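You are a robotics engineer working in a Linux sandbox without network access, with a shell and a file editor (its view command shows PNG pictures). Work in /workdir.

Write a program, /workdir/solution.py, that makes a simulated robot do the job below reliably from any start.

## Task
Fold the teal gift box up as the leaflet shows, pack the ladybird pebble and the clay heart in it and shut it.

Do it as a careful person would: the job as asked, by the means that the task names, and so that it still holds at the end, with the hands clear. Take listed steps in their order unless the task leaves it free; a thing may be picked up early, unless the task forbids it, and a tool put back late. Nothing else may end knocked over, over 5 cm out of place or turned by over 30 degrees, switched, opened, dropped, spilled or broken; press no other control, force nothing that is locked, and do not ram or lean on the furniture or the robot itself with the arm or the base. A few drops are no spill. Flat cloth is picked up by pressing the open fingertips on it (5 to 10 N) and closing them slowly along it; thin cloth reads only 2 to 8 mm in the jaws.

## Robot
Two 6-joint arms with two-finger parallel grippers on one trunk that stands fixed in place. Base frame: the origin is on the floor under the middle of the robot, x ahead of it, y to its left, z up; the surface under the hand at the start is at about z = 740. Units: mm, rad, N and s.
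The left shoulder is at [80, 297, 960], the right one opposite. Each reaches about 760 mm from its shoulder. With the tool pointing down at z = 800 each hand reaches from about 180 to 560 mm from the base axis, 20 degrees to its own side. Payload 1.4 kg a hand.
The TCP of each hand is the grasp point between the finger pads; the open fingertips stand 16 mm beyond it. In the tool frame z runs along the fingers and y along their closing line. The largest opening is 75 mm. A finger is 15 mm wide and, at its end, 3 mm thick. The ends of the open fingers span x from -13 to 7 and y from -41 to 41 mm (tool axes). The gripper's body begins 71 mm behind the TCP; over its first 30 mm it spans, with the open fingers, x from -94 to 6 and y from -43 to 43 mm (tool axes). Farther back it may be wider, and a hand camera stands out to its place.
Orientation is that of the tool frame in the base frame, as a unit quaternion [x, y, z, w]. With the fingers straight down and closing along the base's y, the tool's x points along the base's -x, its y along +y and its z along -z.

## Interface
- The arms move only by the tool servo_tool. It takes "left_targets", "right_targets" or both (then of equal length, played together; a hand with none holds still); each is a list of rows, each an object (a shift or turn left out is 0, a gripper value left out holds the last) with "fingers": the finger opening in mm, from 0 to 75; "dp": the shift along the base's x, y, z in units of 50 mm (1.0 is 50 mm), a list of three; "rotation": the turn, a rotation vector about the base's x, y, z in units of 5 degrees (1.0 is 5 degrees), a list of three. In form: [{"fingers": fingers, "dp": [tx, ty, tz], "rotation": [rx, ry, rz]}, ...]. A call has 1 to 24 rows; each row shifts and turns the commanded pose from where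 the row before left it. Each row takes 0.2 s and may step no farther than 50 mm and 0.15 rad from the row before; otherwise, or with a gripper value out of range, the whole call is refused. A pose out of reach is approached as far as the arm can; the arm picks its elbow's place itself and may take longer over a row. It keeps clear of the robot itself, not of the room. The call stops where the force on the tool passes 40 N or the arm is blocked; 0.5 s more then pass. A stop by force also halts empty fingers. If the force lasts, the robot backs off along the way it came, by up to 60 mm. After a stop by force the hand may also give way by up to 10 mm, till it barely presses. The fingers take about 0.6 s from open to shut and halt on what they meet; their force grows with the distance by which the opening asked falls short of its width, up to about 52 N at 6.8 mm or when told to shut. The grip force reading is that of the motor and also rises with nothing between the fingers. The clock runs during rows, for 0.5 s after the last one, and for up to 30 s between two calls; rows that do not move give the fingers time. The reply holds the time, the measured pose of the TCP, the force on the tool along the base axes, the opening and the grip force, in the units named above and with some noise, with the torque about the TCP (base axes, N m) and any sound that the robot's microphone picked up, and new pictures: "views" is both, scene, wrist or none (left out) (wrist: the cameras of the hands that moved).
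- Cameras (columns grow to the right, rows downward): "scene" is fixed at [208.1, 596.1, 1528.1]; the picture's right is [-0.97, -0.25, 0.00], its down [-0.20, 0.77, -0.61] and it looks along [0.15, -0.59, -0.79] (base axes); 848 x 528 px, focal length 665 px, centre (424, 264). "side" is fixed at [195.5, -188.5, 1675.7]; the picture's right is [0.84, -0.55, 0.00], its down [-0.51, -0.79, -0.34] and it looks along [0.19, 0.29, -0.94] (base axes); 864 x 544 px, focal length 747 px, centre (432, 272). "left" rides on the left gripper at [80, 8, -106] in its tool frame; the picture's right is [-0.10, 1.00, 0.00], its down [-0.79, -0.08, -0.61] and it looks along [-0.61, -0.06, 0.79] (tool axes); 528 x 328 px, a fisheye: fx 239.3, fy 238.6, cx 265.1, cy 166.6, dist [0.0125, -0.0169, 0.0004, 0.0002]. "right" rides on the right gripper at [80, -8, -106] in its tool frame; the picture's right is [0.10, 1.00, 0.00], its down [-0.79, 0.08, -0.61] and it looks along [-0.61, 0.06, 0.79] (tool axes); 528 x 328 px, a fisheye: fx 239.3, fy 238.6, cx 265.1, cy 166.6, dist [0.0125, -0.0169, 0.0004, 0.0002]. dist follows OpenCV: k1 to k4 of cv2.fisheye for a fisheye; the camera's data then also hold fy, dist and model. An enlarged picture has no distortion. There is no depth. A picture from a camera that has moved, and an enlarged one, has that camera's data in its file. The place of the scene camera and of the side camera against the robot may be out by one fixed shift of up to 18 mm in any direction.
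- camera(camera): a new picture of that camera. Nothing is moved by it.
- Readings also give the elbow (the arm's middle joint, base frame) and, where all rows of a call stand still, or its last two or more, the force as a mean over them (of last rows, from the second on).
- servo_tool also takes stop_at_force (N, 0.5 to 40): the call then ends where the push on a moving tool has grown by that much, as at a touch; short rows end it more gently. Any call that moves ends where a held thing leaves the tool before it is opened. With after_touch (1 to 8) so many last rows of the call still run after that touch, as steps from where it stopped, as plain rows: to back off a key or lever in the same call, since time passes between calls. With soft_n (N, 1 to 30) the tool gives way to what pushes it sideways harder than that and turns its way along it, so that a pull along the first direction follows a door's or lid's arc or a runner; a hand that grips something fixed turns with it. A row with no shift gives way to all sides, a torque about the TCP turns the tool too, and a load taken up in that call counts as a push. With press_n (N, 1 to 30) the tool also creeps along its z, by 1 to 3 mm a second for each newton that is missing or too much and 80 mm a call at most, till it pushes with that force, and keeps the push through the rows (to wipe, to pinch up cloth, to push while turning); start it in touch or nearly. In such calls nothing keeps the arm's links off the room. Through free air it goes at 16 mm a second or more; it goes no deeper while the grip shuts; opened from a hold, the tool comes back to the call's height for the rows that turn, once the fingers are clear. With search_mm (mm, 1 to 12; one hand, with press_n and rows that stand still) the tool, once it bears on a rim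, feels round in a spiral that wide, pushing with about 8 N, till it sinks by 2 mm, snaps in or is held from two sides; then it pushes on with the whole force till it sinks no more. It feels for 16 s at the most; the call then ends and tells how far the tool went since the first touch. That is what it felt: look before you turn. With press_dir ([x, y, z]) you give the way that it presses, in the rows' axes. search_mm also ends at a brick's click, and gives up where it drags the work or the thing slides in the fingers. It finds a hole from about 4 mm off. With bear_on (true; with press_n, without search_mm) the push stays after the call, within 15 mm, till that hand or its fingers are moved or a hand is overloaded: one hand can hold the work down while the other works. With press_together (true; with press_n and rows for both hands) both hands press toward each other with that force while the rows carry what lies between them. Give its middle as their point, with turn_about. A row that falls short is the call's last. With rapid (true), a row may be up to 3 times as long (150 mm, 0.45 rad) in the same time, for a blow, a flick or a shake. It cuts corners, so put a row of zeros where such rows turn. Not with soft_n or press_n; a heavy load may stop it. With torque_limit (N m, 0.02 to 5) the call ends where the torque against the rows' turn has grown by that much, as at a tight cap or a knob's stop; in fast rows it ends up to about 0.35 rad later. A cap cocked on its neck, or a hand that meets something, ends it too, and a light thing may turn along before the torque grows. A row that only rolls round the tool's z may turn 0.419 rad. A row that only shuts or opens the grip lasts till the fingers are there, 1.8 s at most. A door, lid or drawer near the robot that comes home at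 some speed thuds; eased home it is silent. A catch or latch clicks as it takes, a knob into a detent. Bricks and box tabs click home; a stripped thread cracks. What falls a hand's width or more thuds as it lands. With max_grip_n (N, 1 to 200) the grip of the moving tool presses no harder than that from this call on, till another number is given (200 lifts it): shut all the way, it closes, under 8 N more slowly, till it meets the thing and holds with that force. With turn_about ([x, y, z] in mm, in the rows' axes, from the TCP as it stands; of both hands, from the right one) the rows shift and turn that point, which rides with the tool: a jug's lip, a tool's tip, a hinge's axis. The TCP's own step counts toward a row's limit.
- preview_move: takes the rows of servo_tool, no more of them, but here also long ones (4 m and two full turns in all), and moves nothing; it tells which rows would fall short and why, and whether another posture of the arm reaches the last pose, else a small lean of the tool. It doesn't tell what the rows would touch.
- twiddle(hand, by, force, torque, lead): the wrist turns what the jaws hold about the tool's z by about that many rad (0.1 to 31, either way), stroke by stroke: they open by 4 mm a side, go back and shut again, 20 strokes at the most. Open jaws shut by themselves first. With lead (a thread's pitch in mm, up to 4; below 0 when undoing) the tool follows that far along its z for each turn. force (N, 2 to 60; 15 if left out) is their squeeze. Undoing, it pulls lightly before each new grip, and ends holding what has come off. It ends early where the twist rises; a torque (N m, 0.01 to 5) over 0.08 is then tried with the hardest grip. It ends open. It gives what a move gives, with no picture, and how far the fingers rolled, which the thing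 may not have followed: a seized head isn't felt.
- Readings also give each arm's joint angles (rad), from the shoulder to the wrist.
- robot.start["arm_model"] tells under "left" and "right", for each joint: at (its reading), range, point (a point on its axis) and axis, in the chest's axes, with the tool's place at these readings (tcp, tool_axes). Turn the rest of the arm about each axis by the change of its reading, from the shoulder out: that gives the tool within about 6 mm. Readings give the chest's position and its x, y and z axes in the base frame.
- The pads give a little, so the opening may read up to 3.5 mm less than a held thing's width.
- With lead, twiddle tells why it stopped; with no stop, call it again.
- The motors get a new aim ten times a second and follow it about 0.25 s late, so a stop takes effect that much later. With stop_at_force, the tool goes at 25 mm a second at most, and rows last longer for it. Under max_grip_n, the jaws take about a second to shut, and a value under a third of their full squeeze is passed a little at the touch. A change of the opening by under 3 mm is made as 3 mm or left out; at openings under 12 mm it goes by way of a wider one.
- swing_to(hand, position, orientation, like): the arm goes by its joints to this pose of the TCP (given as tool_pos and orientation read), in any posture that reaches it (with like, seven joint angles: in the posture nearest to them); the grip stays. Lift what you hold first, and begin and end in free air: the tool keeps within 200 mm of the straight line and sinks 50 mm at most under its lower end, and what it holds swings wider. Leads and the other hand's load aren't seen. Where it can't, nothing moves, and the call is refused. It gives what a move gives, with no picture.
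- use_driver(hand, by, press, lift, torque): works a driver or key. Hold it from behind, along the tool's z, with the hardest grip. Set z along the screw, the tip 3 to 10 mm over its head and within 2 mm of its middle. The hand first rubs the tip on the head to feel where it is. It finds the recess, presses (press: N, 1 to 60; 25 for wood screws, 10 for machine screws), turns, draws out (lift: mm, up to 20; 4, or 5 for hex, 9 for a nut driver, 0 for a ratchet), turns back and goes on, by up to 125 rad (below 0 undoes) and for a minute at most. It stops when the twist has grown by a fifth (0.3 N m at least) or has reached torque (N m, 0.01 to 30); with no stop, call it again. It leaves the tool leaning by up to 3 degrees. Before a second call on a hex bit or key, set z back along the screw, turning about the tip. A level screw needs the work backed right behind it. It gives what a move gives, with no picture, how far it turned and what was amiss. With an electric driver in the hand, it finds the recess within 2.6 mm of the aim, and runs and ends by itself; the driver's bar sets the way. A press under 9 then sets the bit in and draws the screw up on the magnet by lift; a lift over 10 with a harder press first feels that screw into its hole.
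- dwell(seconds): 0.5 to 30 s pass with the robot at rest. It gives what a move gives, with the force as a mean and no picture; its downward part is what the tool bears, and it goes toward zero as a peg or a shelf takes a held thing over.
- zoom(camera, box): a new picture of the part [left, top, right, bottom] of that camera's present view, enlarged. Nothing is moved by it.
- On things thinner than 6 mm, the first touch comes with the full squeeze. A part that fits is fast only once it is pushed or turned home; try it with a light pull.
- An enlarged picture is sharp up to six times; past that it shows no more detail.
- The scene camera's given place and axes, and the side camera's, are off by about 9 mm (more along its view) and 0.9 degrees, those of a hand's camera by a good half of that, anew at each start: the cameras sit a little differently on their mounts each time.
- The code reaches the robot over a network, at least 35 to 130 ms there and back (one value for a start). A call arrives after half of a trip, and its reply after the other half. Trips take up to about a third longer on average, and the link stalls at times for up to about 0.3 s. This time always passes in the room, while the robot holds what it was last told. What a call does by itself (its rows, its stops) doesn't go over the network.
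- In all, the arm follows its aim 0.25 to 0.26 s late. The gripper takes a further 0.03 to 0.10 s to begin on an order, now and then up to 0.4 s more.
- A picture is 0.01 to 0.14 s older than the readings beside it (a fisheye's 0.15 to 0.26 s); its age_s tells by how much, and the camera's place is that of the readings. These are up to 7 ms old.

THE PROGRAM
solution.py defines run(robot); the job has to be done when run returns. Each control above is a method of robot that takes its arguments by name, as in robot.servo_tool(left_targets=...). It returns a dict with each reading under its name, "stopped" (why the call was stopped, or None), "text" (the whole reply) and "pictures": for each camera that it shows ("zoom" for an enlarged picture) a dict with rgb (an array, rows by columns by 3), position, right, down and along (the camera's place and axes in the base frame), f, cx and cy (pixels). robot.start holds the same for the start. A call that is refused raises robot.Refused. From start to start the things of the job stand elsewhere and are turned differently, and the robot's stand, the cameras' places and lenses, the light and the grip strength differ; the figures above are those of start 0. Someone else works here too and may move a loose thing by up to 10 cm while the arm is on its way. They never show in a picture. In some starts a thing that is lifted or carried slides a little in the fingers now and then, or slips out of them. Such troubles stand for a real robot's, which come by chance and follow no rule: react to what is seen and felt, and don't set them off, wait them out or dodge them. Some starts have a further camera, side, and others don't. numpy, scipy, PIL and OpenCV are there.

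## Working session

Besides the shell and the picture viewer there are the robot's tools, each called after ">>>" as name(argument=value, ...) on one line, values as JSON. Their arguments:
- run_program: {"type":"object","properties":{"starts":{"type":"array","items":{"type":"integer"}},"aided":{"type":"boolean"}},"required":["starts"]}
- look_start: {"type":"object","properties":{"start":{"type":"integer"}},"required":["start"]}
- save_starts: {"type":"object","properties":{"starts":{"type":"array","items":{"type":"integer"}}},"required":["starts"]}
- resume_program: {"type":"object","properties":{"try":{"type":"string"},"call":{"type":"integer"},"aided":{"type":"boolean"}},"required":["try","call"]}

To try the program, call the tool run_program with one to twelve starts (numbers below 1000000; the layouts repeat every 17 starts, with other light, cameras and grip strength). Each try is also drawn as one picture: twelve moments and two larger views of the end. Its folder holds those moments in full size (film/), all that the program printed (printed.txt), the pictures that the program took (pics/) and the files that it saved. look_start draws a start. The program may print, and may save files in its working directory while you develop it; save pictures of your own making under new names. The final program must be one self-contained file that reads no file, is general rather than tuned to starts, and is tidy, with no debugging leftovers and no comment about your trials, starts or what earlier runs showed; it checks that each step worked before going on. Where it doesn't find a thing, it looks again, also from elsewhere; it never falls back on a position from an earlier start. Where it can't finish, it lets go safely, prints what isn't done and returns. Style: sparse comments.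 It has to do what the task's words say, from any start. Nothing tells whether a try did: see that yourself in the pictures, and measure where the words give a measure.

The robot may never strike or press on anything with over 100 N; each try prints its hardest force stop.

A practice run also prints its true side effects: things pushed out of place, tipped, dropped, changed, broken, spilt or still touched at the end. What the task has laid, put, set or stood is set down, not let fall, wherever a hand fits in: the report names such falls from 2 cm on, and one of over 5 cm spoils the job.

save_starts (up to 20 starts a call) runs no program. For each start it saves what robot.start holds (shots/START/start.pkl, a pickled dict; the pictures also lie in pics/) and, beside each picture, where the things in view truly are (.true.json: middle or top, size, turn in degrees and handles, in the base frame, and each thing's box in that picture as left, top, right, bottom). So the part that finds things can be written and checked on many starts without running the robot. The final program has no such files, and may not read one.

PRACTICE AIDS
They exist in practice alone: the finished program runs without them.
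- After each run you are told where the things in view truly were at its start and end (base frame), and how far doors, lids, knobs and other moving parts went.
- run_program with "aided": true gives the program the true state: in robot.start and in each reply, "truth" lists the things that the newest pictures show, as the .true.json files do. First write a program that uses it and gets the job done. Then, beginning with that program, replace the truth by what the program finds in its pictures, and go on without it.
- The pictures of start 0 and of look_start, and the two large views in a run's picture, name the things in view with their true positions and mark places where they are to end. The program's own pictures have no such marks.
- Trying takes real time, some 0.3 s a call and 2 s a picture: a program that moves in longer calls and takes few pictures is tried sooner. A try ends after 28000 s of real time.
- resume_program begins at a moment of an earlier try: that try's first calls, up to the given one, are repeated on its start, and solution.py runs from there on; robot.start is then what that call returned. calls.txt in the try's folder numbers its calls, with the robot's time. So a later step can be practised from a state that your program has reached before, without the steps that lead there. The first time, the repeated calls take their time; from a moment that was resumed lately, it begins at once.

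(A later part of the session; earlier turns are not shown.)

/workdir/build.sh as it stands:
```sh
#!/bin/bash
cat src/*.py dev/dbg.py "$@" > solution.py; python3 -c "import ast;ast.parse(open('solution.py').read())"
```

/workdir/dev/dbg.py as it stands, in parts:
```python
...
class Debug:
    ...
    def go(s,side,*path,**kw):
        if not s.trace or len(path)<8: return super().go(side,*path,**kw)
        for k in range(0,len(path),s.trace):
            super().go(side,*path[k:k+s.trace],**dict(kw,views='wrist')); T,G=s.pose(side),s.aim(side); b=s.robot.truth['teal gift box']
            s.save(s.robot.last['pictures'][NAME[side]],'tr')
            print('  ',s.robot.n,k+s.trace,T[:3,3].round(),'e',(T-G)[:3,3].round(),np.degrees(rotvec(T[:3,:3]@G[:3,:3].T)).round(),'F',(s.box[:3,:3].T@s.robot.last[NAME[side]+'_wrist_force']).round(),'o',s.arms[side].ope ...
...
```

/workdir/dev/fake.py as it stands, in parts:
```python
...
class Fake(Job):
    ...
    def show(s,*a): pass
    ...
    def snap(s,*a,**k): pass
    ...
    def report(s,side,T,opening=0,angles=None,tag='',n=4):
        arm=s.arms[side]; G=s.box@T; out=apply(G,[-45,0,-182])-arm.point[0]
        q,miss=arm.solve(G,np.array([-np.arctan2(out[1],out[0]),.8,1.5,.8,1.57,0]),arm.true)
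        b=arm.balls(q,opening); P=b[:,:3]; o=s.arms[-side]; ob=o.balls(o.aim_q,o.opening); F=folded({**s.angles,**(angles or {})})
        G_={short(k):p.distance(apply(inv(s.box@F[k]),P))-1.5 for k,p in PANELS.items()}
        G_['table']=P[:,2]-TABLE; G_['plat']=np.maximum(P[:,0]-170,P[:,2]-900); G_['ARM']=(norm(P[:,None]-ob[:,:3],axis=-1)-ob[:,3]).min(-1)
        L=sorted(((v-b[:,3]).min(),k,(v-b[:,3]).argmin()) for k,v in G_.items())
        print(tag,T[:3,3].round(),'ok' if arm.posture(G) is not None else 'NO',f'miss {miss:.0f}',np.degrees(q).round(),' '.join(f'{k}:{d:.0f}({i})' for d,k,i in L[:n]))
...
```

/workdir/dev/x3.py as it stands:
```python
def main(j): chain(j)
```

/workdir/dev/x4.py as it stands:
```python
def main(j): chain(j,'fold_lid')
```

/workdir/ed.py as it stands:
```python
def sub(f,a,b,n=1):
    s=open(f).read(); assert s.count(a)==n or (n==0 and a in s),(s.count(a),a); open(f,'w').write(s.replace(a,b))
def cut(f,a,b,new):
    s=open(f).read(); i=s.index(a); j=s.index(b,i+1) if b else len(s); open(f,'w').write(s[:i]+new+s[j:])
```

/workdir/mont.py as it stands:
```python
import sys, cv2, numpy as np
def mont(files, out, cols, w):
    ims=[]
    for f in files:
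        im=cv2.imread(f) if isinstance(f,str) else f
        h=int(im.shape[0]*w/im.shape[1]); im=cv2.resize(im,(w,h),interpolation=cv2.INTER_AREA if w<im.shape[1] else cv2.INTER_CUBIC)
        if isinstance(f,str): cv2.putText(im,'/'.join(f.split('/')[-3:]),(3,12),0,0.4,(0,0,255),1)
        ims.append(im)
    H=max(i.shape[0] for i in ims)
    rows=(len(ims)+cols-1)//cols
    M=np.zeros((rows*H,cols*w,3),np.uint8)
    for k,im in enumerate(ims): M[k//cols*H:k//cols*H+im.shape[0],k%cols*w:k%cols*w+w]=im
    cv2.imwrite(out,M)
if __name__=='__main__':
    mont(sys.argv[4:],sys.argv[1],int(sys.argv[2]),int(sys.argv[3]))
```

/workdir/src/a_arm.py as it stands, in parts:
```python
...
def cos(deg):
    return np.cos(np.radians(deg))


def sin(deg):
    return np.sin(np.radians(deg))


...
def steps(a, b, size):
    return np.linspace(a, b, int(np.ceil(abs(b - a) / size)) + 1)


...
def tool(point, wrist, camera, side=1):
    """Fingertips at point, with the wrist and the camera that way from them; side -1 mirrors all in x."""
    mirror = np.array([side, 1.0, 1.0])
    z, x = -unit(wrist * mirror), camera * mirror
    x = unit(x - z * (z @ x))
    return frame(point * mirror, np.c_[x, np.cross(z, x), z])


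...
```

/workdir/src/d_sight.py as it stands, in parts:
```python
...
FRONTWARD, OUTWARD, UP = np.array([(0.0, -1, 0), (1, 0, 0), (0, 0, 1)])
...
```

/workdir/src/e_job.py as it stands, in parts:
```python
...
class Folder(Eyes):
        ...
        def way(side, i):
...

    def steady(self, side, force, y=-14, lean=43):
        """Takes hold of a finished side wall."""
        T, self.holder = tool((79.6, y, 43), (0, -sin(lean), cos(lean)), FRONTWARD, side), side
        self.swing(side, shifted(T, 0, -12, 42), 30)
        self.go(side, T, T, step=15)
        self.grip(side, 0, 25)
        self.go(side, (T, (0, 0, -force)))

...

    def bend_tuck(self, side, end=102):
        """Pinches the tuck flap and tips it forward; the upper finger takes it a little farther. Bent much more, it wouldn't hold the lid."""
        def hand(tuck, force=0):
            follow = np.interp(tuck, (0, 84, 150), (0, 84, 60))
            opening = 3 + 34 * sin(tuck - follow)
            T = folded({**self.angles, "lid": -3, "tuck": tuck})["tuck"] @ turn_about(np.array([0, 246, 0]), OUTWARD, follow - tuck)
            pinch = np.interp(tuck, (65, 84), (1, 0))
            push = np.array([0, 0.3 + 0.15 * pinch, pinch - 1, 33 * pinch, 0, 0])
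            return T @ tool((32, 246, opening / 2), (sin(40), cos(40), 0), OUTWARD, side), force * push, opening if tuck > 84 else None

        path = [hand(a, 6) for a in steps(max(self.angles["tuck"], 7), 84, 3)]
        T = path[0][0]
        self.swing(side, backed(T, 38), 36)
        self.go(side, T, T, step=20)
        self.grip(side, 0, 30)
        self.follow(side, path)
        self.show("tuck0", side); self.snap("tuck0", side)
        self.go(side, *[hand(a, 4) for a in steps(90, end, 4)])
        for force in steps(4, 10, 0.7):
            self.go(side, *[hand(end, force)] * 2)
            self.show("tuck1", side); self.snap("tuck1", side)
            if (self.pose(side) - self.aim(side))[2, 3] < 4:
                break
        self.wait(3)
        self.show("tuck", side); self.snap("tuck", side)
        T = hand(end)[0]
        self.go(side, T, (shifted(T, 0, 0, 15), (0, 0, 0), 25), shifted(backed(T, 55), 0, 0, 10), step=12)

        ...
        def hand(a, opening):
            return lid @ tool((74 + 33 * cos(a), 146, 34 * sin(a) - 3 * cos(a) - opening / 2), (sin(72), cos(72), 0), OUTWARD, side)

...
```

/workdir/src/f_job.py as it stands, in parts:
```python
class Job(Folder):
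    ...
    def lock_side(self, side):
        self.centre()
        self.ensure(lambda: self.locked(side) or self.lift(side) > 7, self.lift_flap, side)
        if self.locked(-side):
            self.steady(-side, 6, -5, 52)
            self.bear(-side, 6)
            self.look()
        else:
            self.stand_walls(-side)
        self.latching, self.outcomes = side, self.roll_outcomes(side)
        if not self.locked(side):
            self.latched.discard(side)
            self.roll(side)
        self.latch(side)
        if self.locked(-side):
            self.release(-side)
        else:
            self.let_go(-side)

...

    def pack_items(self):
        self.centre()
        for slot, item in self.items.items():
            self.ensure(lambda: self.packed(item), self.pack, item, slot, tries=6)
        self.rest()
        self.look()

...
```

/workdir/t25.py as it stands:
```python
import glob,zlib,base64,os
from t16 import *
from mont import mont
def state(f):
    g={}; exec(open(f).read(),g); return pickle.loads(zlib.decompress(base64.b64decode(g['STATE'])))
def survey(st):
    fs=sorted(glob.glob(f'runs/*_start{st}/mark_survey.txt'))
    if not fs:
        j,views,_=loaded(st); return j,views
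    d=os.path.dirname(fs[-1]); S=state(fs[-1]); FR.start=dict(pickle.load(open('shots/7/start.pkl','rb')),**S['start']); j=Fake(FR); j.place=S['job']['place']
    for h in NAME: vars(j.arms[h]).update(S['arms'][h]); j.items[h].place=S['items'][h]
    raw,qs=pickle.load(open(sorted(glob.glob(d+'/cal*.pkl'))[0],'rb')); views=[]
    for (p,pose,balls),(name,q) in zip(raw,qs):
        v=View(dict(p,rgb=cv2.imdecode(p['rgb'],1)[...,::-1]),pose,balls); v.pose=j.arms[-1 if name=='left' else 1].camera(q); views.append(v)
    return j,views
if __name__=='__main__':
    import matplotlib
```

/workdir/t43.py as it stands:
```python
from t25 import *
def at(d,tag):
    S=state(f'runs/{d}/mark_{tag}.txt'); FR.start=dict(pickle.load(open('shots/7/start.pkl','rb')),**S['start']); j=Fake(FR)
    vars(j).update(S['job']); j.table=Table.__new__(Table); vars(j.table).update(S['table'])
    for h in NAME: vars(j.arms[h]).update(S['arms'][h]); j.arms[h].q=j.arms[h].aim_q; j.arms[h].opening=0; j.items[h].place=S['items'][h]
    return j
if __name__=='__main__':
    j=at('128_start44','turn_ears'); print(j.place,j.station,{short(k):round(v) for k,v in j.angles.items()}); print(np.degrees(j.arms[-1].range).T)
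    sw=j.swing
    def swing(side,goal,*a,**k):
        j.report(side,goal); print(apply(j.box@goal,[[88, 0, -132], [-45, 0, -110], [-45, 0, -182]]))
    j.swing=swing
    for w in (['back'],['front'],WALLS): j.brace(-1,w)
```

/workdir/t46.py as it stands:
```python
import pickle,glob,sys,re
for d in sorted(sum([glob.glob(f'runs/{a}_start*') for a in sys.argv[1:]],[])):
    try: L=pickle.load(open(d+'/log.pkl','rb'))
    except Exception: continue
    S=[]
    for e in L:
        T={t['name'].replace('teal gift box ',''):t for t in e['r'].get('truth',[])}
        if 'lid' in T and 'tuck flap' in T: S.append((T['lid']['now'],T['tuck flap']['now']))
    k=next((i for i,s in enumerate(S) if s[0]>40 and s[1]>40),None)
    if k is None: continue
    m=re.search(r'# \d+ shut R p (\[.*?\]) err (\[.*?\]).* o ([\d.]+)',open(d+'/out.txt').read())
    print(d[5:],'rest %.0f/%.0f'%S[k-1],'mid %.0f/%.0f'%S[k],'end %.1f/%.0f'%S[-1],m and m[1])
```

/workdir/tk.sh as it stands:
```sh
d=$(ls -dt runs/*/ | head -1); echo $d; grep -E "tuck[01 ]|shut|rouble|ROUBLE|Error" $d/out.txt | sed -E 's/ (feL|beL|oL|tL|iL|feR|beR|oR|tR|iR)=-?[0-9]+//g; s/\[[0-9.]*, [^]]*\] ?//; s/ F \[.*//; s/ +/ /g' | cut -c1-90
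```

```bash
cd /workdir && cat > t47.py <<'E'
from t43 import *
j=at('131_start55','pack_items')
for y,lean in ((-14,43),(-5,52),(-9,52),(-14,48),(-22,43)):
    j.report(-1,tool((79.6, y, 43), (0, -sin(lean), cos(lean)), FRONTWARD, -1),9,{'tuck':80,'lid':0},f'{y} {lean}',n=9)
E
python3 t47.py | sed -E 's/ (feL|beL|oL|tL|iL):[^ ]*//g'; rm -f v/m.png; python3 mont.py v/m.png 2 520 runs/133_start55/p533_tuck.jpg runs/130_start45/p521_turn_tuck.jpg
```

```text
-14 43 [-80. -14.  43.] ok miss 0 [ 41.  26. 126.  -3. 119.  34.] tuck:3(22) front:5(10) base:39(8) table:42(8)
-5 52 [-80.  -5.  43.] ok miss 0 [ 43.  28. 131. -17. 125.  32.] front:6(12) tuck:13(22) table:23(29) base:38(8)
-9 52 [-80.  -9.  43.] ok miss 0 [ 43.  27. 132. -17. 125.  32.] front:5(12) tuck:17(22) table:23(29) base:38(8)
-14 48 [-80. -14.  43.] ok miss 0 [ 43.  26. 130. -10. 123.  34.] front:3(10) tuck:13(22) table:34(29) base:38(8)
-22 43 [-80. -22.  43.] ok miss 0 [ 42.  26. 127.  -3. 119.  35.] front:-1(10) tuck:10(22) base:39(8) plat:40(29)
```

View /workdir/v/m.png

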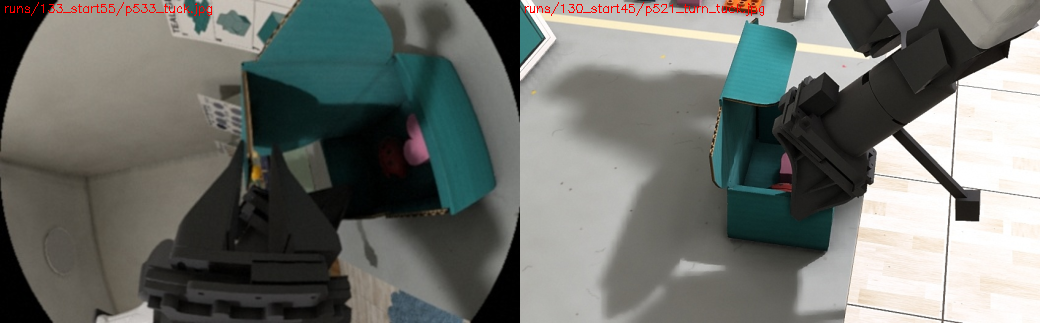

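```bash
cd /workdir && python3 - <<'E'
from ed import *
sub('src/e_job.py','def steady(self, side, force, y=-14, lean=43):\n        """Takes hold of a finished side wall."""','def steady(self, side, force, y=-9, lean=52):\n        """Takes hold of a finished side wall, leaning out of the tuck flap\'s way."""')
sub('src/f_job.py','self.steady(-side, 6, -5, 52)','self.steady(-side, 6, -5)')
sub('src/e_job.py','''        self.go(side, *[hand(a, 4) for a in steps(90, end, 4)])
        for force in steps(4, 10, 0.7):''','''        self.go(side, *[hand(a, 3) for a in steps(90, end, 4)])
        for force in steps(3, 8, 0.7):''')
sub('src/e_job.py','''self.show("tuck1", side); self.snap("tuck1", side)''','self.show("tuck1", side)')
sub('src/e_job.py','''        self.show("tuck0", side); self.snap("tuck0", side)
''','')
sub('tk.sh','cut -c1-90','cut -c1-90 | head -${1:-16}')
E
./build.sh runs/131_start55/mark_pack_items.txt dev/x4.py
```

```text
(no output)
```

>>> resume_program(try="131_start55", call=490, aided=true)

```text
start 55: the program ran to its end; ended at 1071 s after 118 calls; force stops 0; side effects: none; picture: runs/134_start55/film.png
truly, at the start (base frame, mm): teal gift box middle [445.0, -62.0, 741.0], turned 13.0 degrees; ladybird pebble middle [404.0, 245.0, 751.0], turned 39.0 degrees; teal gift box inside top [445.0, -58.0, 743.0], turned 13.0 degrees; clay heart middle [579.0, -266.0, 748.0], turned -120.0 degrees; white one-by-four window frame middle [372.0, -493.0, 761.0], turned 93.0 degrees; teal gift box left lid wing middle [319.0, 70.0, 741.0], turned to 0.0 degrees (shut 90.0, open 0.0); black one-by-two brick middle [368.0, -574.0, 752.0], turned -88.0 degrees; teal gift box lid middle [410.0, 92.0, 741.0], turned to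 -0.0 degrees (shut 90.0, open 0.0); teal gift box left back ear middle [329.0, -8.0, 741.0], turned to 0.0 degrees (shut 90.0, open 0.0); teal gift box tuck flap middle [394.0, 164.0, 741.0], turned to -0.0 degrees (shut 90.0, open 0.0); teal gift box back wall middle [428.0, 16.0, 741.0], turned to -0.0 degrees (shut 90.0, open 0.0); orange three-by-eight building plate middle [449.0, -525.0, 745.0], turned 89.0 degrees; teal gift box left outer wall middle [334.0, -87.0, 741.0], turned to -0.0 degrees (shut 90.0, open 0.0); teal gift box right lid wing middle [502.0, 112.0, 741.0], turned to 0.0 degrees (shut 90.0, open 0.0); teal gift box left wall top middle [301.0, -95.0, 741.0], turned to -0.0 degrees (shut 90.0, open 0.0); teal gift box left inner wall middle [269.0, -102.0, 741.0], turned to -0.0 degrees (shut 90.0, open 0.0)
truly, at the end (base frame, mm): teal gift box middle [419.0, 8.0, 741.0], turned -85.0 degrees; ladybird pebble middle [417.0, 32.0, 754.0], turned 12.0 degrees; clay heart middle [423.0, -22.0, 751.0], turned -34.0 degrees; teal gift box left wall top middle [412.0, 88.0, 802.0], turned to 92.8 degrees (shut 90.0, open 0.0); teal gift box right wall top middle [426.0, -71.0, 802.0], turned to 90.9 degrees (shut 90.0, open 0.0); teal gift box left outer wall middle [411.0, 92.0, 772.0], turned to 89.6 degrees (shut 90.0, open 0.0); teal gift box left front ear middle [384.0, 85.0, 771.0], turned to 90.0 degrees (shut 90.0, open 0.0); teal gift box left inner wall middle [412.0, 84.0, 773.0], turned to 86.5 degrees (shut 90.0, open 0.0); teal gift box right outer wall middle [427.0, -75.0, 772.0], turned to 89.6 degrees (shut 90.0, open 0.0); teal gift box right inner wall middle [426.0, -68.0, 773.0], turned to 88.4 degrees (shut 90.0,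 open 0.0); teal gift box right lid wing middle [427.0, -61.0, 778.0], turned to 95.5 degrees (shut 90.0, open 0.0); teal gift box right back ear middle [453.0, -69.0, 770.0], turned to 89.5 degrees (shut 90.0, open 0.0); teal gift box lid middle [419.0, 8.0, 800.0], turned to 91.5 degrees (shut 90.0, open 0.0); teal gift box front wall middle [370.0, 4.0, 772.0], turned to 89.2 degrees (shut 90.0, open 0.0); teal gift box tuck flap middle [373.0, 4.0, 771.0], turned to 88.1 degrees (shut 90.0, open 0.0); teal gift box back wall middle [467.0, 13.0, 772.0], turned to 91.2 degrees (shut 90.0, open 0.0)
truly, parts that move: teal gift box left lid wing turns from 90 (shut) to 0 (open) degrees: 0 at the start, 0 to 163.4 on the way, 94.1 at the end; teal gift box lid turns from 90 (shut) to 0 (open) degrees: -0 at the start, -4.3 to 91.5 on the way, 91.5 at the end; teal gift box left back ear turns from 90 (shut) to 0 (open) degrees: 0 at the start, 0 to 90.1 on the way, 90.1 at the end; teal gift box tuck flap turns from 90 (shut) to 0 (open) degrees: -0 at the start, -0 to 129.8 on the way, 88.1 at the end; teal gift box back wall turns from 90 (shut) to 0 (open) degrees: -0 at the start, -0 to 91.3 on the way, 91.2 at the end; teal gift box left outer wall turns from 90 (shut) to 0 (open) degrees: -0 at the start, -0 to 90.4 on the way, 89.6 at the end; teal gift box right lid wing turns from 90 (shut) to 0 (open) degrees: 0 at the start, 0 to 164.7 on the way, 95.5 at the end; teal gift box left wall top turns from 90 (shut) to 0 (open) degrees: -0 at the start, -0 to 94.1 on the way, 92.8 at the end
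```

```bash
cd /workdir && sh tk.sh; cp bak/solution_116.py solution.py
```

```text
runs/134_start55/
 # 513 tuck1 R p [ 32.5 19. 154.4] err [ 0.5 5.7 10.2]
 # 514 tuck1 R p [ 32.8 19. 153.9] err [0.8 5.7 9.7]
 # 515 tuck1 R p [ 32.7 18.4 152.7] err [0.7 5.1 8.5]
 # 516 tuck1 R p [ 32.9 17.8 150.8] err [0.9 4.5 6.6]
 # 517 tuck1 R p [ 33.4 17. 146.7] err [1.4 3.7 2.6]
 # 518 tuck R p [ 33.3 16.4 144.6] err [1.3 3.1 0.4]
519 tuck -85.0 0 tuck=98
526 turn_tuck [423.7 -2.6 -85.6] back=91 tuck=54 | err [ 2.1 0.1 -0.2] sh 0.93 
581 shut_lid [423.4 1.1 -85.4] | err [ 1.1 0.3 -0.2] sh 0.89 
 # 593 shut R p [ -1. -12.7 74.9] err [3. 5.4 1.8]
595 shut -85.0 0 lid=59 tuck=130
 # 598 shut R p [ 0.9 -30.4 60.9] err [ 0.9 10.2 -1.7]
600 shut -85.0 0 lid=92 tuck=88
608 shut_lid [423.3 0.2 -85.4] lid=92 tuck=88 | err [ 0.9 1.1 -0.1] lid=3 sh 0.94 
```

```bash
cd /workdir && python3 t46.py 134; sed -i 's/def bend_tuck(self, side, end=102)/def bend_tuck(self, side, end=107)/' src/e_job.py; ./build.sh dev/x3.py; cp -r src bak/src_135
```

```text
134_start55 rest 27/123 mid 40/124 end 91.5/88 [ -1.  -12.7  74.9]
```

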